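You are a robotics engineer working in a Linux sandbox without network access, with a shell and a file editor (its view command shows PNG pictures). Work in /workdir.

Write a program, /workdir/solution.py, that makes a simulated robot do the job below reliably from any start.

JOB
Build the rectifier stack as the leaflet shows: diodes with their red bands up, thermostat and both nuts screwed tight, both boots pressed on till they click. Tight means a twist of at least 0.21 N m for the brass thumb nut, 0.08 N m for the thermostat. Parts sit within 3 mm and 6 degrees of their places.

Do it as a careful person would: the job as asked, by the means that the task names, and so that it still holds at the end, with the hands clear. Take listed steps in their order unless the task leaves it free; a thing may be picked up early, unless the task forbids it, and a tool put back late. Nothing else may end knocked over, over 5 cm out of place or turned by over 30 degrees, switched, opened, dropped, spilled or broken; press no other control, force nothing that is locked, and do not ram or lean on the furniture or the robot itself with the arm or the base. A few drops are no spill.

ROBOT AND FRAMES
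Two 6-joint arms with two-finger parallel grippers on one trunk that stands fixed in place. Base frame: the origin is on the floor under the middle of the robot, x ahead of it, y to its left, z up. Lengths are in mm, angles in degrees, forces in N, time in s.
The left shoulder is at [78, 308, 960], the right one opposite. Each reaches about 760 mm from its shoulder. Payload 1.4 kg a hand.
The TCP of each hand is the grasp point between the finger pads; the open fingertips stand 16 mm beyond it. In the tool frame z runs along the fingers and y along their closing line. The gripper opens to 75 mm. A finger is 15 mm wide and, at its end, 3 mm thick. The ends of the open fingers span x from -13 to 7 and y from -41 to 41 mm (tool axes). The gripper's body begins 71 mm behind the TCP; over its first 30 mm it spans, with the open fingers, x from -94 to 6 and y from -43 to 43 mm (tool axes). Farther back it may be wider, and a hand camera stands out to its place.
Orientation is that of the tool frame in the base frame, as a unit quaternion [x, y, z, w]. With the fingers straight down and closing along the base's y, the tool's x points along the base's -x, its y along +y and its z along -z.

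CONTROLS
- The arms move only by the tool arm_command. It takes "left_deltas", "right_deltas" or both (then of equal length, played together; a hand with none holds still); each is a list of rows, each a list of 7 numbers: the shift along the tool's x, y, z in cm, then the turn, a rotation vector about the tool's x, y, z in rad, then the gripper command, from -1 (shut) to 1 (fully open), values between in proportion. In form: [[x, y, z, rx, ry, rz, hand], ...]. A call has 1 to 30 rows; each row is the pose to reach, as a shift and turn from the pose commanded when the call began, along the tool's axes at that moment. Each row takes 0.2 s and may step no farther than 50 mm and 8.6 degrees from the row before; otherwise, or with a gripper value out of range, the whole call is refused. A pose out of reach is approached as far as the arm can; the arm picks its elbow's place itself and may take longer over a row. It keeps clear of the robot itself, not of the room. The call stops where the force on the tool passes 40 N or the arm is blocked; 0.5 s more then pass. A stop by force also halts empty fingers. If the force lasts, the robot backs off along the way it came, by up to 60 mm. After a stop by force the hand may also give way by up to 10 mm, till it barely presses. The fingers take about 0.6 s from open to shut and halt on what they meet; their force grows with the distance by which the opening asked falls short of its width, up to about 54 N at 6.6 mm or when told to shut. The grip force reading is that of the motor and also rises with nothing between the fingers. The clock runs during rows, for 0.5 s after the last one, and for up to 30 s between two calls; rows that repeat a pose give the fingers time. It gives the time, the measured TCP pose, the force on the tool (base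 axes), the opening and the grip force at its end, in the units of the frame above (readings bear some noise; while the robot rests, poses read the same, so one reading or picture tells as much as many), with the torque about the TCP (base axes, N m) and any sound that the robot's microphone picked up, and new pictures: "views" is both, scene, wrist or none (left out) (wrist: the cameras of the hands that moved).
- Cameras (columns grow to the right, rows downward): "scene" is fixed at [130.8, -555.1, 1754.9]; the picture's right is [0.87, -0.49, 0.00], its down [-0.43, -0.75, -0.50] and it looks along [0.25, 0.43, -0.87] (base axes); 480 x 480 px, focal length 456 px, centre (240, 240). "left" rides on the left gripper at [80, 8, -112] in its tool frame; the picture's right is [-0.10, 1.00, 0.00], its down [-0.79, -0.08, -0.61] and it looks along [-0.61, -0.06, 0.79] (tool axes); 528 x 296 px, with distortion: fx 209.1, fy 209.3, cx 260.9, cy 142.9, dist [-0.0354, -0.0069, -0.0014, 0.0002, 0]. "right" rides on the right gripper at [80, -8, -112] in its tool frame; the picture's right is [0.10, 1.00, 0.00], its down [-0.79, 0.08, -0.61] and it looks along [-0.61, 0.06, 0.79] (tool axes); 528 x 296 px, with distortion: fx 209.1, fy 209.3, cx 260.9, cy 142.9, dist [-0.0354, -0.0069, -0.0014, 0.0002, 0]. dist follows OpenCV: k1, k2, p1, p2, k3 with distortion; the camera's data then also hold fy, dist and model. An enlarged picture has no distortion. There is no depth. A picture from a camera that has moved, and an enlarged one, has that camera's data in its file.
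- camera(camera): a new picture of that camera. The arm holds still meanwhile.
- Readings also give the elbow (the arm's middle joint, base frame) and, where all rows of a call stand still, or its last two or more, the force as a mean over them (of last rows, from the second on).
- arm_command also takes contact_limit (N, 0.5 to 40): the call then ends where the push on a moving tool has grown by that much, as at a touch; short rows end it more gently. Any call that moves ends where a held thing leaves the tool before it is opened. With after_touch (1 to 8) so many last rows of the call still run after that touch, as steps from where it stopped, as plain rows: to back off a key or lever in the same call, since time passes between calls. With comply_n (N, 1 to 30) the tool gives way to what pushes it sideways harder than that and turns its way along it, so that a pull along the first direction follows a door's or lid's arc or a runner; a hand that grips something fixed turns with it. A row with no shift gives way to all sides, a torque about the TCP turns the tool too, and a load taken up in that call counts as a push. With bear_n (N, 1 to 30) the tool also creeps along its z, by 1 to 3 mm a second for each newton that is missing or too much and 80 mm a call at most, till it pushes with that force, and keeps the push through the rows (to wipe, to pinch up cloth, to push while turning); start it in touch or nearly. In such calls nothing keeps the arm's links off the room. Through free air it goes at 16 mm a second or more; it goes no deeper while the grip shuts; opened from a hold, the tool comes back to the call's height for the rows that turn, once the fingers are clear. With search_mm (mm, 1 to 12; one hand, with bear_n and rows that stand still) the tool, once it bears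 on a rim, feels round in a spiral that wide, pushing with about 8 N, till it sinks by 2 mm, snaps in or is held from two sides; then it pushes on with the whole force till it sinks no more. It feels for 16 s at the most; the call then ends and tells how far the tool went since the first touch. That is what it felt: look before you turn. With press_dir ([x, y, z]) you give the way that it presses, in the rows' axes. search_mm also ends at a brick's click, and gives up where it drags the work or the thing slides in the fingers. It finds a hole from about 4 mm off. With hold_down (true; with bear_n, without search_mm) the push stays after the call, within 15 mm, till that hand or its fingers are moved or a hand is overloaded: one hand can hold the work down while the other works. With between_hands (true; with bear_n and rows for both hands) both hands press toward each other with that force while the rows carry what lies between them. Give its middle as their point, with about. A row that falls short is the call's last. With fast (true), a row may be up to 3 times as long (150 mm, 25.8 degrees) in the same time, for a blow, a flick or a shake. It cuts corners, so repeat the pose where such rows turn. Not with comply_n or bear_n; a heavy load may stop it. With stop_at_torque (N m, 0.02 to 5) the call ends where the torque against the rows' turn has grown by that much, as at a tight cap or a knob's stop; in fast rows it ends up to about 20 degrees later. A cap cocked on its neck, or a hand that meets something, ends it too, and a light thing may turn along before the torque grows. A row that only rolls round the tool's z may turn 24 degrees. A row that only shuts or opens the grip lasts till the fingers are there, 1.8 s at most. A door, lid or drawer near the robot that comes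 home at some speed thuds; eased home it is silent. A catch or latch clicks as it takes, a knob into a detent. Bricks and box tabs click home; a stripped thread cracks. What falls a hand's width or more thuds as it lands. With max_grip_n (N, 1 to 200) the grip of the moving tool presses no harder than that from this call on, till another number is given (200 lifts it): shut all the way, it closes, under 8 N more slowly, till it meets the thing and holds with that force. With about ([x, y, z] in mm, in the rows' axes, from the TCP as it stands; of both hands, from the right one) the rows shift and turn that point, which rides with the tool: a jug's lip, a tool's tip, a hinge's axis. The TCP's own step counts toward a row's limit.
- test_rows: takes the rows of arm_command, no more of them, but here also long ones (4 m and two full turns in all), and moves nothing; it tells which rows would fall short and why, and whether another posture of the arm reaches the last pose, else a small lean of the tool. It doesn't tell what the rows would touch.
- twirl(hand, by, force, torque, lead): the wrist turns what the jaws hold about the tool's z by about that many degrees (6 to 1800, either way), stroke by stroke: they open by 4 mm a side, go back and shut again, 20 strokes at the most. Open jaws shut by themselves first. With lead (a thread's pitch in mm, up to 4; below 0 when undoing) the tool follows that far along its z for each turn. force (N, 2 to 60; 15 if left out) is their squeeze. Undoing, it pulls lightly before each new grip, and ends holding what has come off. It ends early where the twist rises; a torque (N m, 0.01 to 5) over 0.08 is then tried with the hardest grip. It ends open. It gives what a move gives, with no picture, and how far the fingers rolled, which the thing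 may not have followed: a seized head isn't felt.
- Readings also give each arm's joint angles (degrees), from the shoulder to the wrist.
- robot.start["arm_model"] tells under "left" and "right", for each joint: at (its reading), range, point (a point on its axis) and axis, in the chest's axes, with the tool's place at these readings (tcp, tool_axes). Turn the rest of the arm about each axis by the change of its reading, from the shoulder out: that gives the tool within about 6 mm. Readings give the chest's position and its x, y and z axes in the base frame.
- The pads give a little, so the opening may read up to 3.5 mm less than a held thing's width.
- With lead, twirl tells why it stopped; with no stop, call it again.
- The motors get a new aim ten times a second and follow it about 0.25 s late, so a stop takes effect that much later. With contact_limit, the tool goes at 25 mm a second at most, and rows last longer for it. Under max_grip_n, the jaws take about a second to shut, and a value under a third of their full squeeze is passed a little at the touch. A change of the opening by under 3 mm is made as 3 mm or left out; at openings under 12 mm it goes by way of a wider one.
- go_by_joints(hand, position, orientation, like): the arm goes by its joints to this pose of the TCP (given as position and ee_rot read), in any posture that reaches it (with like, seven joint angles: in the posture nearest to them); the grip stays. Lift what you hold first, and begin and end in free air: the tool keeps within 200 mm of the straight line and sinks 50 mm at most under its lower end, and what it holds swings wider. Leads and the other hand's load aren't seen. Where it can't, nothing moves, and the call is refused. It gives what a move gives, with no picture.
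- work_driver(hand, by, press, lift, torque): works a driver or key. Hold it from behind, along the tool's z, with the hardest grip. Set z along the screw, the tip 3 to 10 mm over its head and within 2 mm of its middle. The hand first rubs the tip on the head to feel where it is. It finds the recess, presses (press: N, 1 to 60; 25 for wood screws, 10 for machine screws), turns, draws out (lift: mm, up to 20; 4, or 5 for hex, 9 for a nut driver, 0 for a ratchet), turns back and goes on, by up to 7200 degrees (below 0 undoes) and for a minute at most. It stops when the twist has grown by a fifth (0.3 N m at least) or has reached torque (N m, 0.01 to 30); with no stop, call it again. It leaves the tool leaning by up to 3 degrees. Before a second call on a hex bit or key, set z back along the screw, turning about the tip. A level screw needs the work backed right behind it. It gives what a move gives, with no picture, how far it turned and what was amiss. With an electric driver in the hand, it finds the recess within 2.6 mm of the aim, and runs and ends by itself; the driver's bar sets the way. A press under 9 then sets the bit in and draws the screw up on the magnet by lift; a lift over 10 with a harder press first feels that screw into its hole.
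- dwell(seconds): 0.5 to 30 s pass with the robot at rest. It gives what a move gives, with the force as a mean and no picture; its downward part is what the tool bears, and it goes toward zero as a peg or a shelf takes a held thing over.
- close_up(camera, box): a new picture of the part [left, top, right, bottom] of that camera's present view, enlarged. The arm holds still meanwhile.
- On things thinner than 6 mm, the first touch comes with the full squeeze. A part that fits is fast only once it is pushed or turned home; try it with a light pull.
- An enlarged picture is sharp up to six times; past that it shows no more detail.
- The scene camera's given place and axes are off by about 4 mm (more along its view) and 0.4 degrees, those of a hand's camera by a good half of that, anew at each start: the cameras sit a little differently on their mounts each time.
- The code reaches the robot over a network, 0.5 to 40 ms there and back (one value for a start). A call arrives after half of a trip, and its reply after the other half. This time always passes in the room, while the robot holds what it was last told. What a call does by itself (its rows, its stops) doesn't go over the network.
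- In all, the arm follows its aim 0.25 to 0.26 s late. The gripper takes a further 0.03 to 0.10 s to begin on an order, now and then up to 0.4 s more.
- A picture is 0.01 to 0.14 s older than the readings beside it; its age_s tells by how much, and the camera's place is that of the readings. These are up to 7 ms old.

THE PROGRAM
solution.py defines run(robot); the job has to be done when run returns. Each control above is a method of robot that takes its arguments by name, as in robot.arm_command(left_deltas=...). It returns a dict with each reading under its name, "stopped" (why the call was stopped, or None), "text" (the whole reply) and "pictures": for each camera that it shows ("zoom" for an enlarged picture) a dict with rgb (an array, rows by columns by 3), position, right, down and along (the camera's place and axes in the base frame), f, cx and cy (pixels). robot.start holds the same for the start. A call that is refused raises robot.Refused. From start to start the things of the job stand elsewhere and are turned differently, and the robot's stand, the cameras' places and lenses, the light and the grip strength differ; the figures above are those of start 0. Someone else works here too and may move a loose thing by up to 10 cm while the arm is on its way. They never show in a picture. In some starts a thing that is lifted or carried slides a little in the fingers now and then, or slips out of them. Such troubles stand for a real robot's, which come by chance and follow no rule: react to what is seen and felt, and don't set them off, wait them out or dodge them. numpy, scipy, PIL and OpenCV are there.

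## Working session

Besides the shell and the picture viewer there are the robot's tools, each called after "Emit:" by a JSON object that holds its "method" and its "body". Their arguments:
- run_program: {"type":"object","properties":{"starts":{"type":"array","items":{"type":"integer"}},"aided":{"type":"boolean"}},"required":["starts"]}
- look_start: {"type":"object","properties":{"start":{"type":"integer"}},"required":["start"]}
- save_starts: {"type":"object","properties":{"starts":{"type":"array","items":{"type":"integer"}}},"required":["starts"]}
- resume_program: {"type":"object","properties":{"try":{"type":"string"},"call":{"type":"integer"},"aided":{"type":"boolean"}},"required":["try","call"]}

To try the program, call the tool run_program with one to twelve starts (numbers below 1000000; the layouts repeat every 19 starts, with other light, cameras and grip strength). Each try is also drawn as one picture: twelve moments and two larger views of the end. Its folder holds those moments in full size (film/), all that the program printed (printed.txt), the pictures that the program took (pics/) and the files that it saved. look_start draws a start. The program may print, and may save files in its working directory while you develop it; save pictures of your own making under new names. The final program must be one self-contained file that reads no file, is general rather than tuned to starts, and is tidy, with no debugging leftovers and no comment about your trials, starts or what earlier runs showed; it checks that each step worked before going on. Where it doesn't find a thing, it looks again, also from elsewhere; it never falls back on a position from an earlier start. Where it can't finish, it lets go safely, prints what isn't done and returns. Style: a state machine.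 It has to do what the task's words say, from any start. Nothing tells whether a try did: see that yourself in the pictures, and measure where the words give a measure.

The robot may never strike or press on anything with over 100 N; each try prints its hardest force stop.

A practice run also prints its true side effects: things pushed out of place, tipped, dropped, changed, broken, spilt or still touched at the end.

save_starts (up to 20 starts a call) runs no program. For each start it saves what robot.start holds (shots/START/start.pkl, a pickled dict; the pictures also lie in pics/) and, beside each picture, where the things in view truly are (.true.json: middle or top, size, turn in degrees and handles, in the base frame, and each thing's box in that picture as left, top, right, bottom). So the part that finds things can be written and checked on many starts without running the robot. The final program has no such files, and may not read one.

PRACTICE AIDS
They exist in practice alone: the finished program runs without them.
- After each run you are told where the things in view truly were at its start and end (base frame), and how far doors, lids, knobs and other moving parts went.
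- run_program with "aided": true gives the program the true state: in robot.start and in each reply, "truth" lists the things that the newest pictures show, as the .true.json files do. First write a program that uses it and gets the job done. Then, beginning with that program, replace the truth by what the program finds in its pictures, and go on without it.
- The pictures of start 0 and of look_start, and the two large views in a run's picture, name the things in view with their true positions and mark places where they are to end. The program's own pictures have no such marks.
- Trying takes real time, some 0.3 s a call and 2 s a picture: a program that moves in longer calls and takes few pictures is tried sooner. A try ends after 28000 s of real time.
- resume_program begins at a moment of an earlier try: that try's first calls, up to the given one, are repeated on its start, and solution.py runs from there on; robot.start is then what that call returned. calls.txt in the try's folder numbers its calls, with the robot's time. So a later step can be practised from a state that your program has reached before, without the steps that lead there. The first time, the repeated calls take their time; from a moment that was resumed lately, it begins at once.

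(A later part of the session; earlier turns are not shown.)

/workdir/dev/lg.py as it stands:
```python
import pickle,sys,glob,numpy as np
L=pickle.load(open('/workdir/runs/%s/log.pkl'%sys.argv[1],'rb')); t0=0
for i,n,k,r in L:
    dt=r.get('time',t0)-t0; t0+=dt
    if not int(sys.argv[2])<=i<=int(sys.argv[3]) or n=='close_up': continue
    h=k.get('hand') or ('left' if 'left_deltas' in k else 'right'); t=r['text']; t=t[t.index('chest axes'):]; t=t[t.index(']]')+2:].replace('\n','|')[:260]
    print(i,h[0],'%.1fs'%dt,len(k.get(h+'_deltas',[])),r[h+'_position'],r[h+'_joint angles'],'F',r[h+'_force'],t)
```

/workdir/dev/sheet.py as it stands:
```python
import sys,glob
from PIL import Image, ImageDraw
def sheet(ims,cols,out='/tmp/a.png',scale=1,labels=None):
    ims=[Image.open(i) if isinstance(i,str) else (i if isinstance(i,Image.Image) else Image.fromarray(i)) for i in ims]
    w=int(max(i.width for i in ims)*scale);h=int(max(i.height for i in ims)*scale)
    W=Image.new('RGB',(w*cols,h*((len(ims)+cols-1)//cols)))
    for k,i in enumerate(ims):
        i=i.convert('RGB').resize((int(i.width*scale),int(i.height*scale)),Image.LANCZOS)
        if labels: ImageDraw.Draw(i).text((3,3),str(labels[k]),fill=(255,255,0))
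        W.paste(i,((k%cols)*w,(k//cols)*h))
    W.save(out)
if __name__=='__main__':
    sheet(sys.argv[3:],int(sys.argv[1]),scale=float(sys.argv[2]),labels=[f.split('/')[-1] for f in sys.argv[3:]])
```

```bash
cd /workdir/dev; cat tr.sh sum.sh off.py; ls ../runs | tail -5; ./tr.sh '036*96' 474 525 200
```

```text
#!/bin/bash
# tr.sh RUNGLOB a b : trace lines between calls
awk -v a=$2 -v b=$3 '{ if ($1 ~ /^[0-9]+$/) n=$1; else if (($1=="."||$1=="~") && $2 ~ /^[0-9]+$/) n=$2; if (n>=a && n<=b) print }' /workdir/runs/$1/trace.txt | tr -s ' ' | cut -c1-${4:-150}
#!/bin/bash
# one line per built part: the states that are out of the ordinary
for d in /workdir/runs/$1; do echo "== $(basename $d)"; python3 - $d $2 <<'P'
import sys,re
cur=[]; last=None; taps=0; part=''; allp=len(sys.argv)>2
def flush(n):
    global cur,taps
    if taps>(2 if part.split()[-1:] in(['bar'],['locator'],['sink']) else 1): cur.append('taps%d'%taps)
    if cur: print(' ',n,part+':',*cur)
    cur=[]; taps=0
for l in open(sys.argv[1]+'/trace.txt'):
    w=l.split()
    if not w: continue
    if w[0].isdigit():
        n,st=w[0],w[1]
        if st=='CHOOSE_PART' and last=='VERIFY': flush(n)
        if w[2:]: part=' '.join(w[2:])
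        if st in('SURVEY','RECOVER','FIND_BASE') and int(n)>95 or st in('TOW','RAKE') or st=='SEARCH' and last not in('DRAG','RAKE'): cur.append(n+st[:5])
        elif st=='PLAN' and last in('INSPECT','GRASP','VERIFY'): cur.append(n+last[:4]+'x')
        last=st
    elif w[0]=='.' and ('stopped' in l and 'torque' not in l or 'heard' in l and 'snap' not in l): cur.append(w[1]+w[3][:5]+':'+l[l.index('stopped' if 'stopped' in l else 'heard'):].split(':')[1][:22].strip())
    elif w[0]=='.' and len(w)>3 and w[3]=='insert': taps+=1
    elif w[0]=='move' and w[1] not in('build','rake'): cur.append(n+w[1][:3])
    elif w[0] in('TROUBLE','REFUSED','Traceback') and w[1]!='None': cur.append('!'+' '.join(w[1:])[:70])
    elif w[0]=='found' and not l.strip().endswith('[]'): cur.append(l[l.index('MISSING'):].strip())
    elif w[0]=='CHECK':
        v=[float(x) for x in re.findall(r'-?[\d.]+',l)]
        if allp or v[0]<.45 or abs(v[5])>2 or v[6]>3: cur.append('CHECK'+' '.join(w[1:]))
    elif w[0]=='END': flush(''); print(' ',l.strip())
P
done
# offline helpers: job=get('026_start5',335,'INSPECT')
import sys; sys.path.insert(0,"/workdir/dev"); from dv import *
os.chdir('/tmp'); sys.path.insert(0,'/workdir/dev')
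exec(compile(''.join(open('/workdir/dev/%s.py'%n).read() for n in 'kin fit parts hand arm calviews find plan job trace'.split()),'sol','exec'),globals())
ROBOT=None
def get(run,call,state): return unsnap(pickle.load(open('/workdir/runs/%s/snaps.pkl'%run,'rb')),(call,state))
_C={}
def runinfo(run):
    if run not in _C:
        d='/workdir/runs/'+run; L=pickle.load(open(d+'/log.pkl','rb')); fs=sorted(glob.glob(d+'/pics/*_zoom.png'),key=lambda f:int(os.path.basename(f).split('_')[0]))
        cs=[(n,k['camera']) for n,name,k,r in L if name=='close_up']; fs=fs[-len(cs):]
        _C[run]=(dict((n,(f,h)) for (n,h),f in zip(cs,fs)),L,pickle.load(open(d+'/snaps.pkl','rb')))
    return _C[run]
def before(run,call):
    S=runinfo(run)[2]; ks=[k for k in S if k[0]!='mat' and k[0]<call]; return unsnap(S,ks[-1])
def pic(run,call,job=None,grow=1.5):
    P,L,S=runinfo(run); f,h=P[call]; job=job or before(run,call); arm=[a for a in job.arms if a.hand==h][0]
    shot=json.load(open(f[:-4]+'.json')); shot['rgb']=cv2.imread(f)[...,::-1]
    arm.reply=[r for n,name,k,r in L if n<call and name!='close_up' and h+'_finger_gap' in r][-1]
    u,_,vt=np.linalg.svd(np.c_[shot['right'],shot['down'],shot['along']]); read=pose(u@vt,shot['position'])@inv(arm.model.mount)
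    v=View(shot,arm.model.camera(read)); v.read,v.arm=read,arm; v.blocked=hand_mask(v,v.T@arm.model.fingers,arm.gap,grow); return v
def show(items,cols=2,scale=.62):
    fs=[]
    for i,(v,shape,T,*o) in enumerate(items): overlay([v],shape,T,o[0] if o else (),'/tmp/s%d.jpg'%i); fs.append('/tmp/s%d.jpg'%i)
    os.system('python3 /workdir/dev/sheet.py %d %f %s'%(cols,scale,' '.join(fs)))
035_start77
036_start102
036_start103
036_start96
036_start98
 ~ 474 look_in_hand 0.73/0.74 n104 d [-0.91 0.04 1.9] r [1.2 0.83 -0.42]
 ~ 474 look_in_hand 0.74/0.74 n104 d [-1.1 0.05 2.1] r [1.2 0.70 -0.20]
475 ALIGN washer
 ~ 477 look_at_base 0.72/0.72 n140 d [-1.0 -1.7 -0.07] r [-0.21 0.02 -0.33]
 ~ 477 look_in_hand 0.80/0.80 n97 d [-0.29 0.04 0.60] r [0.26 -0.15 -0.10]
477 INSERT washer
 . 478 r hover z 857.6 lag [-0.68 -0.69 -0.53] [-0.10 -0.10 -0.10] F [-1 0 0] tq 0.02 gap 22.9 
 . 479 r insert z 851.8 lag [0.26 0.08 0.87] [0.10 -0.20 -0.10] F [0 0 0] tq 0.00 gap 22.9 
 . 480 r insert z 848.6 lag [0.95 -0.34 1.7] [0.10 -0.20 -0.20] F [0 0 1] tq -0.01 gap 22.9 
480 LOWER washer
 . 481 r lower z 843.5 lag [0.84 -0.17 0.85] [0.10 -0.20 -0.20] F [-1 0 2] tq -0.06 gap 22.9 
 . 482 r lower z 838.0 lag [0.34 0.09 1.00] [0.10 -0.20 -0.10] F [-1 0 1] tq 0.02 gap 22.9 
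 . 483 r grip z 837.7 lag [0.24 -0.11 0.70] [0.10 -0.20 -0.10] F [1 1 0] tq 0.01 gap 32.9 
 . 484 r rise z 865.3 lag [0.00 -0.69 -1.6] [0.00 -0.10 -0.20] F [0 0 -2] tq 0.02 gap 32.9 
484 VERIFY washer
 ~ 486 look_at_base 0.66/0.66 n148 d [0.93 -0.66 0.58] r [-0.20 -0.01 -0.10]
 ~ 486 verify 0.77/0.77 n68 d [-0.18 0.44 -1.1] r [0.11 0.09 -0.00]
 CHECK 0.77 0.74 [0.40 -0.27 -1.1] -1.1 0.14
486 CHOOSE_PART 
486 PLAN washer
 move build right lean 14 w 24 cost 0.77 from [523 -317 742] r 462 to [252 176 821]
486 INSPECT washer
 ~ 488 look_at 0.64/0.67 n106 d [1.6 -0.01 -2.8] r [-0.22 1.3 -0.31]
488 GRASP washer
 . 489 r grasp z 766.8 lag [0.28 -0.08 1.6] [0.20 0.10 0.20] F [0 0 1] tq 0.03 gap 35.9 
 . 490 r grasp z 759.4 lag [0.50 -0.07 0.26] [0.30 0.10 0.00] F [-3 0 1] tq -0.01 gap 35.9 
 . 491 r grip z 758.9 lag [0.40 -0.27 -0.24] [0.10 -0.00 -0.00] F [-1 -1 0] tq -0.03 gap 22.6 
 TROUBLE a part slipped out of the fingers
492 RECOVER washer
 . 493 r grip z 766.7 lag [0.00 -0.20 0.00] [0.00 -0.00 -0.10] F [-1 0 -1] tq 0.01 gap 36.0 
 . 494 r rise z 810.4 lag [-0.59 -0.11 -1.4] [-0.00 0.00 -0.00] F [1 0 -2] tq 0.05 gap 36.0 
 . anchor 495 was [-0.59 -0.11 -1.4] now [-0.70 -0.20 -1.2] 
495 SEARCH washer
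 at [520 -319 742] 0.77
500 PLAN washer
 move build right lean 13 w 24 cost 0.77 from [520 -319 742] r 460 to [252 176 821]
500 INSPECT washer
 ~ 502 look_at 0.68/0.71 n120 d [0.96 0.32 -2.4] r [-0.01 1.2 -0.30]
502 GRASP washer
 . 503 r grasp z 765.1 lag [0.15 -0.55 1.1] [0.20 0.10 -0.00] F [-3 0 1] tq -0.02 gap 35.8 
 . 504 r grasp z 759.6 lag [0.45 0.18 0.78] [0.10 0.40 0.10] F [0 0 2] tq 0.03 gap 35.8 
 . 505 r grip z 759.0 lag [0.45 -0.62 0.18] [0.20 -0.10 -0.00] F [-1 1 0] tq -0.01 gap 22.4 
 TROUBLE a part slipped out of the fingers
506 RECOVER washer
 . 507 r grip z 768.5 lag [0.00 -0.10 0.00] [0.00 0.00 0.00] F [-1 0 0] tq -0.01 gap 36.0 
 . 508 r rise z 812.8 lag [-0.18 -0.01 -0.78] [0.00 0.10 -0.00] F [0 0 -3] tq 0.02 gap 36.0 
 . anchor 509 was [-0.18 -0.01 -0.78] now [-0.20 -0.10 -0.50] 
509 SEARCH washer
 at [511 -323 742] 0.65
514 PLAN washer
 move build right lean 15 w 24 cost 0.79 from [511 -323 742] r 451 to [252 176 821]
514 INSPECT washer
 ~ 516 look_at 0.31/0.32 n130 d [0.29 2.9 -1.0] r [-0.02 -0.64 -0.12]
516 GRASP washer
 . 517 r grasp z 765.4 lag [-0.06 0.45 1.0] [0.30 0.20 0.30] F [0 0 1] tq 0.03 gap 36.0 
 . 518 r grasp z 760.1 lag [-0.07 0.04 1.1] [0.00 0.00 0.10] F [-2 0 0] tq 0.04 gap 36.0 
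 . 519 r grip z 759.0 lag [-0.37 0.14 -0.02] [0.20 0.10 -0.00] F [2 0 0] tq 0.00 gap 0.00 
 . 520 r grip z 759.0 lag [-0.47 -0.06 -0.02] [0.20 0.10 -0.00] F [0 0 0] tq 0.02 gap 36.0 
 . 521 r rise z 795.1 lag [0.18 -0.15 -1.9] [0.10 0.10 -0.00] F [0 0 -1] tq -0.01 gap 36.0 
521 PLAN washer
 move build right lean 16 w 24 cost 0.80 from [511 -319 742] r 451 to [252 176 821]
521 INSPECT washer
 ~ 523 look_at 0.24/0.27 n130 d [3.5 -4.5 -1.7] r [0.12 0.21 0.30]
523 SEARCH washer
 at [517 -321 737] 0.60
```

```bash
cd /workdir/dev; cat trace.py; cat find.py
```

```text
import pickle, time, io, os, sys, traceback
G=globals(); OUT=open('trace.txt','w'); SNAPS={}; CALLS=[0]
def fmt(v):
    if isinstance(v,(np.ndarray,list,tuple)): return '['+' '.join(fmt(x) for x in v)+']'
    if isinstance(v,(float,np.floating)): return ('%.2f' if abs(v)<1 else '%.1f')%v
    return str(v)
def TR(*x): OUT.write(' '.join(map(fmt,x))+'\n'); OUT.flush()
def extra(r):
    t=r['text']
    if 'chest axes' not in t: return ''
    m=' SHORT'+t[t.index('out of reach')+44:].split('\n')[0][:110] if 'out of reach' in t else ''
    t=t[t.index('chest axes'):]; return m+t[t.index(']]')+2:].replace('\n','|').strip('|')[:200]
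class Logged:
    def __init__(s,r): s._r=r; s.start=r.start; s.Refused=r.Refused; s.log=[]
    def __getattr__(s,n):
        f=getattr(s._r,n)
        def g(**k):
            try: r=f(**k)
            except s.Refused as e: TR('   REFUSED',n,str(e)[:200]); raise
            CALLS[0]+=1; s.log.append((CALLS[0],n,k,{a:b for a,b in r.items() if a!='pictures'})); return r
        return g
NAMED={id(v):k for k,v in list(G.items()) if isinstance(v,(Kind,Grip)) or isinstance(v,type) and v.__module__==Kind.__module__}
for _k,_gs in GRIPS.items():
    for _i,_g in enumerate(_gs): NAMED[id(_g)]='GRIPS[%s][%d]'%(NAMED[id(_k)],_i)
class PK(pickle.Pickler):
    def persistent_id(s,o): return 'ROBOT' if isinstance(o,Logged) else NAMED.get(id(o))
class UPK(pickle.Unpickler):
    def persistent_load(s,n): return eval(n,G)
def snap(job):
    b=io.BytesIO(); v,job.views=job.views,[]; m=job.scene.open_mat
    if m is not None: job.scene.open_mat=SNAPS.setdefault(('mat',id(m)),m) is m and id(m)
    keep=[(a,a.reply,a.lens) for a in job.arms]
    for a in job.arms: a.reply={k:x for k,x in a.reply.items() if k!='pictures'}; a.lens=dict(a.lens,rgb=None)
    PK(b).dump(job); job.views=v; job.scene.open_mat=m
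    for a,r,l in keep: a.reply,a.lens=r,l
    return b.getvalue()
def unsnap(S,key):
    job=UPK(io.BytesIO(S[key])).load()
    if job.scene.open_mat is not None: job.scene.open_mat=S[('mat',job.scene.open_mat)]
    for a in job.arms: a.lens['rgb']=np.zeros((296,528,3),'u1')
    return job
def short(T): return T[:3,3].round().astype(int).tolist()
def lean_of(T): return int(np.degrees(np.arccos(-np.clip(T[2,2],-1,1)))*np.sign(-T[2,0]))
_step=Job.step
def step(job,state):
    SNAPS[(CALLS[0],state.name)]=snap(job); t=time.process_time()
    TR(CALLS[0],state.name,job.part.kind.name if job.part and state.name not in('SURVEY','CHOOSE_PART','TOW','SITE_BASE') else '')
    nxt=_step(job,state); m=job.move
    if state is State.PLAN and nxt is State.INSPECT: TR('   move',m.purpose,m.arm.hand,'lean',lean_of(m.tool),'w',m.grip.width,'cost',m.cost,'from',short(job.part.T),'r',int(reaches(job.part.middle)[m.arm.hand=='right']),'lying'*bool(job.part.lying),'to',short(m.target))
    if state is State.SURVEY: TR('   found',' '.join('%s%s%.2f'%(t.kind.name.replace(' ','')[:6],short(t.T)[:2],t.quality) for t in job.scene.things).replace(', ',','),'MISSING',[k.name for k in LOOSE_KINDS if len(job.scene.of(k))<k.count])
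    if state is State.SITE_BASE: TR('   base',short(job.scene.base.T),np.degrees(np.arctan2(*job.scene.base.T[1::-1,0])),job.pull)
    if state is State.VERIFY and hasattr(job,'check'): TR('   CHECK',*job.check); del job.check
    if state is State.SEARCH and job.part: TR('   at',short(job.part.T),'lying'*bool(job.part.lying),job.part.quality)
    if nxt in(State.RECOVER,State.FINISH): TR('   TROUBLE',job.trouble)
    if time.process_time()-t>8: TR('   cpu',time.process_time()-t)
    return nxt
Job.step=step
_play=Arm.play
def play(a,commands,openings=None,**o):
    st=_play(a,commands,openings,**o); fr=sys._getframe(1); chain=[]
    while fr and fr.f_code.co_name!='step': chain.append(fr.f_code.co_name); fr=fr.f_back
    e=extra(a.reply)
    if e or not {'swing','follow_route'}&set(chain):
        TR('   .',CALLS[0],a.hand[0],[c for c in chain if c not in('run','line','play','sink')][0],'z',a.tool[2,3],'lag',a.read()[:3,3]-commands[-1][:3,3],np.degrees(rotvec(a.read()[:3,:3]@commands[-1][:3,:3].T)).round(1).tolist(),'F',a.force.round().astype(int),'tq',a.torque[2],'gap',a.gap,e)
    return st
Arm.play=play
_anchor=Arm.anchor
def anchor(a):
    d=a.adrift; c=a.commanded; _anchor(a)
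    if d: TR('   . anchor',CALLS[0],'was',a.commanded[:3,3]-c[:3,3],'now',a.read()[:3,3]-a.commanded[:3,3],extra(a.reply))
Arm.anchor=anchor
_locate=locate
def overlay(views,shape,T,others,name):
    ims=[]
    for v in views[:2]:
        k=2; im=cv2.resize(v.rgb,None,fx=k,fy=k,interpolation=cv2.INTER_CUBIC)
        for u,w in (visible_edges(v,shape,T,others)[1]+.5)*k-.5: cv2.circle(im,(int(u*16),int(w*16)),20,(255,255,0),-1,cv2.LINE_AA,4)
        ims.append(im)
    cv2.imwrite(name,np.hstack(ims)[...,::-1],[cv2.IMWRITE_JPEG_QUALITY,80])
def locate(views,shape,guess,sigma,pivot=None,others=(),*a,**k):
    f=_locate(views,shape,guess,sigma,pivot,others,*a,**k); fr=sys._getframe(1); who=fr.f_code.co_name
    while who in('<genexpr>','locate_part'): fr=fr.f_back; who=fr.f_code.co_name
    if who not in('<listcomp>','fit_thing','find_base'):
        p=guess[:3,3] if pivot is None else pivot
        key=(CALLS[0],who); best=BEST.get(key,-9); BEST[key]=max(best,f.merit)
        if f.merit>best:
            TR('   ~',CALLS[0],who,'%.2f/%.2f n%d'%(f.merit,f.share,f.count),'d',apply(f.T@inv(guess),p)-p,'r',np.degrees(rotvec(f.T[:3,:3]@guess[:3,:3].T)))
            if who!='calibrate': overlay(views,shape,f.T,others,'o%04d_%s.jpg'%key)
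    return f
BEST={}
def run(robot):
    global ROBOT
    ROBOT=robot=Logged(robot); t0=time.process_time()
    try:
        if RESUME:
            S=pickle.load(open('/workdir/runs/%s/snaps.pkl'%RESUME[0],'rb')); job=unsnap(S,RESUME[1:]); CALLS[0]=RESUME[1]
            for a in job.arms:
                old=a.read(); a.reply=robot.start if a.hand+'_position' in robot.start else a.reply
                TR('resume',a.hand,*apart(old,a.read()))
            if 'experiment' in G: experiment(job)
            else: job.run(State[RESUME[2]])
        else: Job(robot).run()
    except Exception: TR(traceback.format_exc()); print(traceback.format_exc()[-600:])
    finally:
        pickle.dump(SNAPS,open('snaps.pkl','wb')); pickle.dump(robot.log,open('log.pkl','wb')); TR('END',CALLS[0],'cpu',time.process_time()-t0)

# ------------------------------------------------------------ finding parts

MAP_LOW, MAP_HIGH, MAP_CELL = np.array([140.0, -860.0]), np.array([900.0, 860.0]), 4.0


def ramp(x, a, b):
    return np.clip((x - a) / (b - a), 0, 1)


def colour_map(view, colour):
    """How well each pixel has the named colour, from 0 to 1."""
    if colour not in view.colours:
        if 'hsv' not in view.colours:
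            view.colours['hsv'] = cv2.split(cv2.cvtColor(view.smooth * view.arm.balance / 255, cv2.COLOR_RGB2HSV))
        h, s, v = view.colours['hsv']

        def hue(middle, half, fade=5):
            return ramp(np.abs((h - middle + 180) % 360 - 180), half + fade, half)

        def white():
            size = int(view.f / 12) | 1
            low = v * (1 - s)
            return ramp(s, 0.34, 0.22) * ramp(cv2.morphologyEx(low, cv2.MORPH_TOPHAT, np.ones((size, size))), 0.07, 0.25)

        view.colours[colour] = {
            'green': lambda: hue(140, 25, 20) * ramp(s, 0.1, 0.25),
            'red': lambda: hue(1, 11) * ramp(s, 0.2, 0.36),
            'copper': lambda: np.maximum(hue(26, 9) * ramp(s, 0.4, 0.55), hue(42, 22) * ramp(v, 0.88, 0.96)),
            'orange': lambda: hue(25, 10) * ramp(s, 0.55, 0.68),
            'brass': lambda: hue(50, 13) * ramp(s + ramp(v, 0.85, 1) * 0.25, 0.25, 0.4),
            'blue': lambda: hue(222, 15, 10) * ramp(s, 0.35, 0.48),
            'purple': lambda: hue(273, 18, 10) * ramp(s, 0.18, 0.32),
            'slate': lambda: hue(228, 25, 25) * ramp(s, 0.04, 0.12) * ramp(s, 0.55, 0.42),
            'grey': lambda: ramp(s, 0.24, 0.14) * ramp(v, 0.25, 0.38),
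            'pale': lambda: ramp(s, 0.36, 0.22) * ramp(v, 0.15, 0.28),
            'black': lambda: ramp(v, 0.42, 0.28) * ramp(v * s, 0.12, 0.07),
            'mat': lambda: np.maximum(colour_map(view, 'green'), ramp(v, 0.62, 0.72) * ramp(s, 0.3, 0.2)),
            'white': white,
        }[colour]().astype(np.float32)
    return view.colours[colour]


class Chart:
    """A map from above of the table, or of a floor higher up, made of some views."""

    def __init__(self, views, low, high, cell, others=(), floor=TABLE_Z):
        self.views, self.low, self.cell, self.floor = views, np.asarray(low, float), cell, floor
        self.size = tuple(int(n) for n in np.ceil((np.asarray(high) - self.low) / cell))
        self.layers = {}
        coarse = (self.size[0] // 3 + 1, self.size[1] // 3 + 1)
        xs, ys = ((np.arange(n) + 0.5) * full / n * cell for n, full in zip(coarse, self.size))
        pts = np.stack([*np.meshgrid(xs + low[0], ys + low[1]), np.full(coarse[::-1], floor + 12)], -1).reshape(-1, 3)
        self.weights = []
        for view in views:
            ray = pts - view.eye
            distance = np.linalg.norm(ray, axis=1)
            weight = (-ray[:, 2] / distance) ** 3 * (min(view.f, 400) / distance) ** 2
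            for shape, T in others:
                weight[shape.hides(apply(inv(T), view.eye), apply(inv(T), pts), 3.0)] = 0
            self.weights.append(cv2.resize(weight.reshape(coarse[::-1]).astype(np.float32), self.size))

    def warp(self, view, image, z):
        K = np.array([[view.f, 0, view.centre[0]], [0, view.f, view.centre[1]], [0, 0, 1]])
        H = K @ view.T[:3, :3].T @ np.c_[(self.cell, 0, 0), (0, self.cell, 0), np.r_[self.low, self.floor + z] - view.eye]
        front = H[2, 0] * np.arange(self.size[0]) + H[2, 1] * np.arange(self.size[1])[:, None] + H[2, 2] > 30
        return cv2.warpPerspective(image, H, self.size, flags=cv2.INTER_LINEAR | cv2.WARP_INVERSE_MAP) * front

    def layer(self, colour, z):
        """The share of the views that show the colour at that height; None gives their total weight."""
        key = (colour, 4 * round(z / 4))
        if key not in self.layers:
            total = np.zeros(self.size[::-1], np.float32)
            for view, weight in zip(self.views, self.weights):
                clear = (~view.blocked).astype(np.float32)
                total += weight * self.warp(view, clear * colour_map(view, colour) if colour else clear, key[1])
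            self.layers[key] = total if colour is None else total / (self.layer(None, z) + 1e-3)
        return self.layers[key]

    def share(self, colour, marks):
        """For each cell, the mean of the colour over the marks laid out from that cell."""
        pad = int(np.abs(marks[:, :2]).max() / self.cell) + 2
        total, padded = 0, {}
        for x, y, z in marks:
            if z not in padded:
                padded[z] = np.pad(self.layer(colour, z), pad)
            i, j = pad + round(y / self.cell), pad + round(x / self.cell)
            total = total + padded[z][i:i + self.size[1], j:j + self.size[0]]
        return total / len(marks)

    def candidates(self, look, count):
        """Where on the table the look matches best: (score, pose of the look's frame)."""
        best, best_turn = np.zeros(self.size[::-1], np.float32), np.zeros(self.size[::-1])
        for turn in np.arange(look.turns) * 2 * np.pi / look.turns:
            R = rot_z(turn).T
            score = look_score(look, lambda colour, marks: self.share(colour, marks @ R), self.floor)
            best_turn[score > best] = turn
            best = np.maximum(best, score)
        best = cv2.GaussianBlur(best, (0, 0), 0.8)
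        span = int(0.8 * np.linalg.norm(look.halo[:, :2], axis=1).min() / self.cell)
        tops = np.argwhere((best >= cv2.dilate(best, np.ones((2 * span + 1,) * 2))) & (best > 0.1))
        tops = tops[np.argsort(-best[tops[:, 0], tops[:, 1]])[:count]]
        return [(best[i, j], pose(rot_z(best_turn[i, j]), np.r_[self.low + self.cell * np.array([j, i]), self.floor]))
                for i, j in tops]


def look_score(look, share, floor):
    """A look's match from 0 to 1, given a measure of each colour over marks."""
    core = sum(np.sqrt(share(colour, marks) + 1e-4) for colour, marks in look.marks) / len(look.marks)
    ground = 0.5 + 0.5 * share('green', look.halo) if floor < TABLE_Z + 25 else 0.9
    return core ** 2 * (1 - share(look.marks[0][0], look.halo)) * ground


class Thing:
    """One part and where it is taken to be."""

    def __init__(self, kind, T, quality=0.0):
        self.kind, self.T, self.quality = kind, T, quality
        self.built, self.place = False, None

    @property
    def lying(self):
        return self.T[2, 2] < 0.7

    @property
    def middle(self):
        return apply(self.T, [0, 0, self.kind.height / 2])

    @property
    def look(self):
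        return min(self.kind.looks, key=lambda look: abs(look.rest[2, 2] - self.T[2, 2]))

    @property
    def corners(self):
        return apply(self.T, np.vstack(self.kind.shape.hulls()))

    def beside(self, pts):
        """How far points are from the part as seen from above."""
        if self.kind.radius:
            size = np.hypot(self.kind.radius, self.kind.height / 2) if self.lying else self.kind.radius
            return np.linalg.norm(pts[..., :2] - self.middle[:2], axis=-1) - size
        local = apply(inv(self.T), pts * (1, 1, 0) + self.T[2, 3] * UP)
        return self.kind.shape.distance(local * (1, 1, 0) + 2 * UP)

    def clearance(self, pts):
        """How far points are from the part and from the space under it."""
        local = apply(inv(self.T), pts)
        if self.kind.radius is None:
            local[..., 2] = np.maximum(local[..., 2], 2)
        return self.kind.shape.distance(local)


def settled(kind, T):
    """The same pose with a round part's spin taken out."""
    if kind.radius is None:
        return T
    axis = T[:3, 2]
    x = np.array([1.0, 0, 0]) if abs(axis[2]) > 0.7 else -UP
    x = unit(x - axis * (x @ axis))
    return pose(np.c_[x, np.cross(axis, x), axis], T[:3, 3])


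def rested(kind, T, eye):
    """A fitted pose slid along the line of sight, of which a picture tells least, onto what the part lies on."""
    low = Thing(kind, T).corners[:, 2].min() - TABLE_Z
    drop = min((low - floor for floor in (0, PLATE_Z) + (REST_Z,) * (kind is WASHER)), key=abs)
    if abs(drop) > 5 or kind.radius is None and low > 0:
        return settled(kind, T)
    ray = T[:3, 3] - eye
    return settled(kind, shifted(T, -drop * ray / ray[2]))


def colour_score(views, look, T, others=()):
    """How well the views show the look's colours on a part at pose T."""
    frame = T @ inv(look.rest)

    def share(colour, marks):
        pts, values = apply(frame, marks), [0.4]
        for view in views:
            ok = view.shows(pts) & ~hidden(view, pts, others)
            values += list(view.sample(view.project(pts)[0], colour_map(view, colour))[ok])
        return np.average(values, weights=[0.5] + [1] * (len(values) - 1))

    return look_score(look, share, frame[2, 3])


def covered(view, shape, T):
    """The pixels that a shape's solids cover."""
    cover = np.zeros((view.height, view.width), np.uint8)
    for hull in shape.hulls():
        px, depth = view.project(apply(T, hull))
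        if depth.min() > 15:
            cv2.fillConvexPoly(cover, cv2.convexHull(np.clip(16 * px, -1e5, 1e5).round().astype(np.int32)), 1, shift=4)
    return cover > 0


def locate_part(views, kind, guess, sigma, pivot=None, others=(), reach=25, **options):
    """Like locate. One fin looks like the next, so the upper heat sink is then tried whole fins farther."""
    fit = locate(views, kind.shape, guess, sigma, pivot, others, reach, **options)
    if kind is not COOLER or fit.share < 0.3:
        return fit

    def worth(f):
        black = sum((colour_map(view, 'black') - 0.5)[covered(view, kind.shape, f.T) & ~view.blocked].sum() for view in views)
        return (f.share - 0.4) * f.count + black / 5

    fits = [refine(views, kind.shape, fit.T @ pose(None, (k * FIN_PITCH, 0, 0)), (1, 1, 1, 1, 1, 1), fit.pivot, others, reaches=(2, 2))
            for k in range(-2, 3)]
    return max(fits, key=worth)


def best_views(views, pts, others, count):
    """The views that show the points largest and from above."""
    def worth(view):
        ray = pts.mean(0) - view.eye
        seen = (view.shows(pts) & ~hidden(view, pts, others)).mean()
        return seen ** 2 * view.f / np.linalg.norm(ray) * np.sqrt(max(-unit(ray)[2], 0))

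    ranked = sorted(((worth(view), k) for k, view in enumerate(views)), reverse=True)
    return [views[k] for w, k in ranked[:count] if w > 0.3 * ranked[0][0]]


def fit_thing(views, kind, look, frame, others, shift=5.0, turns=(0,)):
    """Fit a part that rests near `frame` in the look's way, from each of the turns about the vertical."""
    pts = apply(frame, np.vstack([look.halo * (0.7, 0.7, 1)] + [marks for _, marks in look.marks]))
    views = best_views(views, pts, others, 4)
    if not views:
        return None
    pivot = apply(frame @ look.rest, [0, 0, kind.height / 2])
    spin = 15 if look.rest[2, 2] < 0.5 else 4
    sigma = [shift, shift, look.lift + 1, look.tilt, look.tilt, spin]
    reach = int(np.clip(1.6 * shift * views[0].f / np.linalg.norm(pivot - views[0].eye), 4, 60))
    fits = [locate_part(views, kind, frame @ pose(rot_z(np.radians(turn))) @ look.rest, sigma, pivot, others, reach, tries=2)
            for turn in turns]
    fit = max(fits, key=lambda f: f.merit)
    T = rested(kind, fit.T, views[0].eye)
    return Thing(kind, T, np.sqrt(max(fit.merit, 0) * colour_score(views, look, T, others)))


def overlaps(thing, others):
    inner = thing.middle + np.r_[circle(0.5 * (thing.kind.radius or 20), 0, 4), [[0, 0, 0]]]
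    for other in others:
        if other.kind is WASHER_REST or thing.middle[2] > max(other.middle[2] + other.kind.height / 2, TABLE_Z + 40):
            continue
        pts = np.c_[inner[:, :2], np.full(len(inner), other.middle[2])]
        reach = 2 if thing.kind.radius and other.kind.radius else 0.6 * max(other.kind.height, 12)
        if (other.clearance(pts) < reach).mean() > 0.5:
            return True
    return False


def find_things(views, wanted, known, low, high, floor=TABLE_Z):
    """Find the wanted parts ({kind: how many}) that rest on a floor between two corners, beside the known ones."""
    found, charts = [], {}
    tall = [(thing.kind.shape, thing.T) for thing in known if thing.kind is BASE or thing.built]
    for long_parts in (True, False):
        options = []
        for kind, count in wanted.items():
            if count == 0 or (kind.radius is None) != long_parts:
                continue
            if long_parts not in charts:
                charts[long_parts] = Chart(views, low, high, 4 if long_parts else 2.5, tall, floor)
            for look in kind.looks:
                tried = 0
                for score, frame in charts[long_parts].candidates(look, 12):
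                    if score < 0.2 or tried > count + 1 or overlaps(Thing(kind, frame @ look.rest), known + found):
                        continue
                    tried += 1
                    turns = (0, 60, 120, 180, 240, 300) if look.rest[2, 2] < 0.5 else (0,)
                    options.append(fit_thing(views, kind, look, frame, tall, turns=turns))
        for thing in sorted(filter(None, options), key=lambda thing: -thing.quality):
            have = sum(other.kind is thing.kind for other in found)
            if thing.quality > 0.42 and have < wanted[thing.kind] and not overlaps(thing, known + found):
                found.append(thing)
    return found


def levelled(T, point=(0, 0, PLATE_Z)):
    """The base's pose stood flat on the table, with one of its points kept in place as seen from above."""
    R = rot_z(np.arctan2(T[1, 0], T[0, 0]))
    return pose(R, np.r_[(apply(T, point) - R @ point)[:2], TABLE_Z])


def find_base(views, others=()):
    """The base's pose from views of the table, which may be some centimetres off; None if it doesn't show."""
    chart, best = Chart(views, MAP_LOW, MAP_HIGH, 6), (0.42, None)
    labels = (('blue', circle(8, PLATE_Z, 8, -88, -53)), ('red', circle(8, PLATE_Z, 8, 88, -53)))
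    for _, frame in chart.candidates(BASE.looks[0], 3):
        for view in best_views(views, apply(frame, BASE.looks[0].halo), (), 3):
            for T in (frame, frame @ pose(rot_z(np.pi))):
                top = apply(T, [0, 0, PLATE_Z])
                reach = 40 * view.f / np.linalg.norm(top - view.eye)
                fit = locate([view], BASE.shape, T, (25, 25, 15, 4, 4, 6), top, others, reach, (-12, -6, 0, 6, 12))
                seen = np.mean([view.sample(view.project(apply(fit.T, pts))[0], colour_map(view, colour)).mean()
                                for colour, pts in labels])
                best = max(best, (fit.merit * (0.6 + 0.4 * seen), fit.T), key=lambda entry: entry[0])
        if best[0] > 0.55:
            break
    return None if best[1] is None else levelled(best[1])


def white_balance(views, base):
    """The gains that make the base's bare top grey."""
    pts = apply(base, grid((-60, -20, 20, 60), (-25, 15, 55), PLATE_Z))
    colours = np.vstack([view.sample(view.project(pts)[0])[view.shows(pts)] for view in views])
    colours = colours[colours.max(1) < 240] + 1
    if len(colours) < 5:
        return np.ones(3, np.float32)
    return (1 / np.median(colours / colours.mean(1, keepdims=True), 0)).astype(np.float32)
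```

```bash
cd /workdir/dev; ls ../runs/036_start96/o04[6-9]* ../runs/036_start96/o05[0-3]*; ./tr.sh '036*96' 466 474 200; ./tr.sh '036*103' 468 525 170 | grep -v "look_at_base\|anchor"; python3 lg.py 036_start96 491 492 | cut -c1-900
```

```text
../runs/036_start96/o0466_look_at_base.jpg
../runs/036_start96/o0466_verify.jpg
../runs/036_start96/o0469_look_at.jpg
../runs/036_start96/o0474_look_in_hand.jpg
../runs/036_start96/o0477_look_at_base.jpg
../runs/036_start96/o0477_look_in_hand.jpg
../runs/036_start96/o0486_look_at_base.jpg
../runs/036_start96/o0486_verify.jpg
../runs/036_start96/o0488_look_at.jpg
../runs/036_start96/o0502_look_at.jpg
../runs/036_start96/o0516_look_at.jpg
../runs/036_start96/o0523_look_at.jpg
../runs/036_start96/o0530_look_at.jpg
../runs/036_start96/o0537_look_at.jpg
 ~ 466 look_at_base 0.83/0.83 n93 d [0.22 -0.08 -0.11] r [-0.16 -0.06 -0.02]
 ~ 466 verify 0.84/0.84 n57 d [0.54 0.24 0.07] r [0.15 0.16 -0.00]
 CHECK 0.84 0.84 [-0.32 -0.50 0.07] 0.07 0.22
466 CHOOSE_PART 
466 PLAN washer
 move build right lean 19 w 24 cost 0.53 from [472 -327 742] r 412 to [413 70 821]
466 INSPECT washer
 ~ 469 look_at 0.61/0.62 n124 d [0.48 -1.7 -1.1] r [-0.23 -0.65 -0.15]
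469 GRASP washer
 . 470 r grasp z 761.9 lag [0.60 0.09 1.1] [0.20 -0.10 0.20] F [1 0 1] tq 0.00 gap 36.6 
 . 471 r grasp z 756.7 lag [0.21 -0.22 1.1] [0.20 -0.20 0.20] F [0 0 1] tq -0.01 gap 36.6 
 . 472 r grip z 756.4 lag [0.51 -0.02 0.84] [0.30 -0.20 -0.00] F [0 0 1] tq 0.01 gap 22.9 
 . 473 r rise z 784.1 lag [-0.92 0.71 -1.5] [0.30 0.00 -0.00] F [0 -1 -2] tq 0.00 gap 22.9 
473 CARRY washer
 ~ 474 look_in_hand 0.73/0.74 n104 d [-0.91 0.04 1.9] r [1.2 0.83 -0.42]
 ~ 474 look_in_hand 0.74/0.74 n104 d [-1.1 0.05 2.1] r [1.2 0.70 -0.20]
 ~ 468 verify 0.83/0.90 n106 d [-0.81 1.7 -0.86] r [0.27 0.15 0.00]
 CHECK 0.83 0.69 [-1.9 0.43 -0.85] -0.85 0.31
468 CHOOSE_PART 
468 PLAN washer
 move build right lean 24 w 24 cost 1.2 from [584 -304 742] r 523 to [329 186 821]
468 INSPECT washer
 ~ 471 look_at 0.69/0.70 n124 d [1.6 -2.4 -1.5] r [0.29 -0.40 -1.3]
471 GRASP washer
 . 472 r grasp z 760.7 lag [-0.25 1.0 0.18] [0.30 0.20 0.00] F [-5 0 0] tq 0.01 gap 36.7 
 . 473 r grasp z 756.9 lag [-0.11 1.2 0.92] [0.00 0.10 0.10] F [2 1 0] tq 0.07 gap 36.7 
 . 474 r grip z 756.4 lag [0.09 0.75 0.52] [0.00 -0.10 0.10] F [5 2 1] tq -0.01 gap 22.8 
 . 475 r rise z 785.0 lag [0.50 0.32 -0.94] [0.00 0.10 -0.10] F [-1 0 0] tq -0.02 gap 22.8 
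475 CARRY washer
 ~ 476 look_in_hand 0.79/0.80 n104 d [-0.59 -0.14 1.5] r [-2.2 -0.16 1.0]
478 ALIGN washer
 ~ 480 look_in_hand 0.79/0.80 n96 d [-0.30 0.02 0.56] r [-0.01 -0.05 0.00]
480 INSERT washer
 . 481 r hover z 861.1 lag [0.05 -1.4 -1.9] [-0.40 0.00 0.00] F [2 3 0] tq -0.01 gap 22.8 
 . 482 r insert z 855.8 lag [0.13 0.18 1.0] [-0.20 -0.10 0.20] F [0 0 1] tq -0.04 gap 22.8 
 . 483 r hover z 862.4 lag [0.40 0.39 -0.39] [-0.10 -0.20 0.10] F [2 2 0] tq -0.01 gap 22.8 
 . 484 r insert z 853.3 lag [-0.43 -0.59 -0.92] [-0.20 -0.20 0.30] F [1 4 0] tq 0.03 gap 22.8 
 . 485 r insert z 849.6 lag [0.08 -1.2 -0.72] [-0.20 -0.10 0.10] F [2 3 0] tq 0.00 gap 22.8 
485 LOWER washer
 . 486 r lower z 845.5 lag [0.40 -0.69 -0.12] [0.00 -0.10 0.20] F [-2 -4 0] tq -0.02 gap 22.8 
 . 487 r lower z 840.9 lag [0.12 0.04 0.69] [-0.10 -0.20 0.20] F [0 0 1] tq 0.03 gap 22.8 
 . 488 r grip z 840.6 lag [-0.08 -0.36 0.39] [-0.20 -0.20 0.30] F [1 0 0] tq 0.01 gap 32.8 
 . 489 r rise z 869.8 lag [-0.05 0.41 -0.42] [0.00 -0.20 0.30] F [-6 -7 -2] tq 0.04 gap 32.8 
489 VERIFY washer
 ~ 491 verify 0.70/0.72 n78 d [0.92 -0.45 0.23] r [0.07 -0.34 -0.00]
 CHECK 0.70 0.80 [0.92 0.45 0.23] 0.23 0.35
491 CHOOSE_PART 
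491 PLAN washer
 move build right lean 23 w 24 cost 1.6 from [635 -296 742] r 574 to [447 35 821]
491 INSPECT washer
 ~ 493 look_at 0.62/0.64 n114 d [1.7 0.15 -2.0] r [-0.57 0.27 1.9]
493 GRASP washer
 . 494 r grasp z 764.4 lag [0.41 0.25 0.32] [-0.00 -0.10 0.20] F [-9 0 1] tq 0.01 gap 35.9 
 . 495 r grasp z 760.5 lag [0.39 0.32 1.2] [0.10 -0.10 0.20] F [6 0 0] tq 0.03 gap 35.9 
 . 496 r grip z 760.0 lag [0.59 0.12 0.68] [-0.30 -0.30 0.10] F [5 -1 2] tq 0.02 gap 0.00 
 . 497 r grip z 760.2 lag [0.79 0.12 0.88] [-0.30 -0.30 0.10] F [3 0 1] tq -0.03 gap 36.0 
 . 498 r rise z 796.4 lag [-0.21 -0.44 -0.90] [-0.00 -0.10 0.20] F [4 0 0] tq -0.02 gap 36.0 
498 PLAN washer
 move build right lean 23 w 24 cost 1.6 from [634 -296 742] r 574 to [447 35 821]
498 INSPECT washer
 ~ 500 look_at 0.64/0.69 n106 d [2.6 7.6 -2.2] r [0.17 0.22 -0.53]
500 GRASP washer
 . 501 r grasp z 765.0 lag [-0.24 0.04 0.72] [0.40 0.10 0.30] F [-7 -1 1] tq 0.06 gap 36.0 
 . 502 r grasp z 760.0 lag [-0.47 0.22 0.73] [0.10 0.10 -0.10] F [-2 0 0] tq 0.02 gap 36.0 
 . 503 r grip z 759.2 lag [0.03 -0.08 -0.07] [0.10 0.10 -0.10] F [1 0 0] tq 0.03 gap 0.00 
 . 504 r grip z 759.2 lag [0.03 -0.28 -0.07] [0.10 0.10 -0.10] F [0 0 0] tq 0.00 gap 36.0 
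 . 505 r rise z 796.4 lag [-0.44 -0.43 -0.83] [0.10 0.10 -0.10] F [-9 -1 -1] tq -0.04 gap 36.0 
505 PLAN washer
 move build right lean 23 w 24 cost 1.6 from [635 -288 742] r 575 to [447 35 821]
505 INSPECT washer
 ~ 507 look_at 0.18/0.22 n121 d [-0.70 -7.9 -0.94] r [-0.25 -0.17 0.89]
507 SEARCH washer
 at [634 -301 737] 0.62
512 PLAN washer
 move build right lean 26 w 24 cost 3.6 from [634 -301 737] r 573 to [447 35 821]
512 INSPECT washer
 ~ 514 look_at 0.44/0.45 n49 d [-0.65 0.59 -0.62] r [0.33 -0.14 0.90]
514 GRASP washer
 . 515 r grasp z 756.3 lag [0.39 -0.19 2.6] [-0.00 -0.10 0.00] F [-2 -1 3] tq -0.05 gap 36.0 
 . 516 r grasp z 754.7 lag [2.4 -0.29 6.6] [-0.00 -0.80 -0.10] F [-8 0 9] tq 0.05 gap 35.9 
 . 517 r grip z 754.9 lag [2.7 -0.19 6.8] [-0.10 -0.90 -0.00] F [-5 0 7] tq 0.02 gap 35.9 
 . 518 r rise z 785.1 lag [-0.16 0.06 -1.1] [-0.10 -0.00 -0.10] F [-6 0 -1] tq 0.02 gap 36.0 
518 PLAN washer
 move build right lean 25 w 24 cost 4.1 from [633 -300 736] r 572 to [447 35 821]
518 INSPECT washer
 ~ 520 look_at 0.40/0.41 n51 d [1.7 2.8 -0.22] r [0.18 0.03 0.62]
520 GRASP washer
 . 521 r grasp z 758.8 lag [-0.27 0.94 1.00] [-0.10 -0.10 0.20] F [-2 -1 2] tq 0.04 gap 36.0 
 . 522 r grasp z 755.7 lag [0.36 0.42 3.2] [-0.20 -0.30 0.30] F [1 0 4] tq 0.02 gap 36.0 
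 TROUBLE a part slipped out of the fingers
523 RECOVER washer
 . 524 r grip z 754.5 lag [0.10 -0.40 0.50] [-0.30 -0.10 -0.10] F [-1 0 0] tq 0.01 gap 36.0 
 . 525 r rise z 799.3 lag [0.65 -0.35 0.33] [-0.30 -0.10 -0.10] F [-9 -1 1] tq 0.01 gap 36.0 
491 r 1.7s 3 [530.3, -319.6, 761.9] [-2.3, 50.7, 0.0, 82.0, 30.9, 90.0, -1.8] F [-1.4, -0.6, 0.5] 
492 r 1.6s 7 [530.3, -320.2, 769.8] [-2.3, 49.8, 0.0, 81.8, 32.0, 89.9, -1.8] F [0.4, -0.3, -0.3] |stopped in row 3 (right hand): the held thing left the tool; the commanded pose is now the measured one
```

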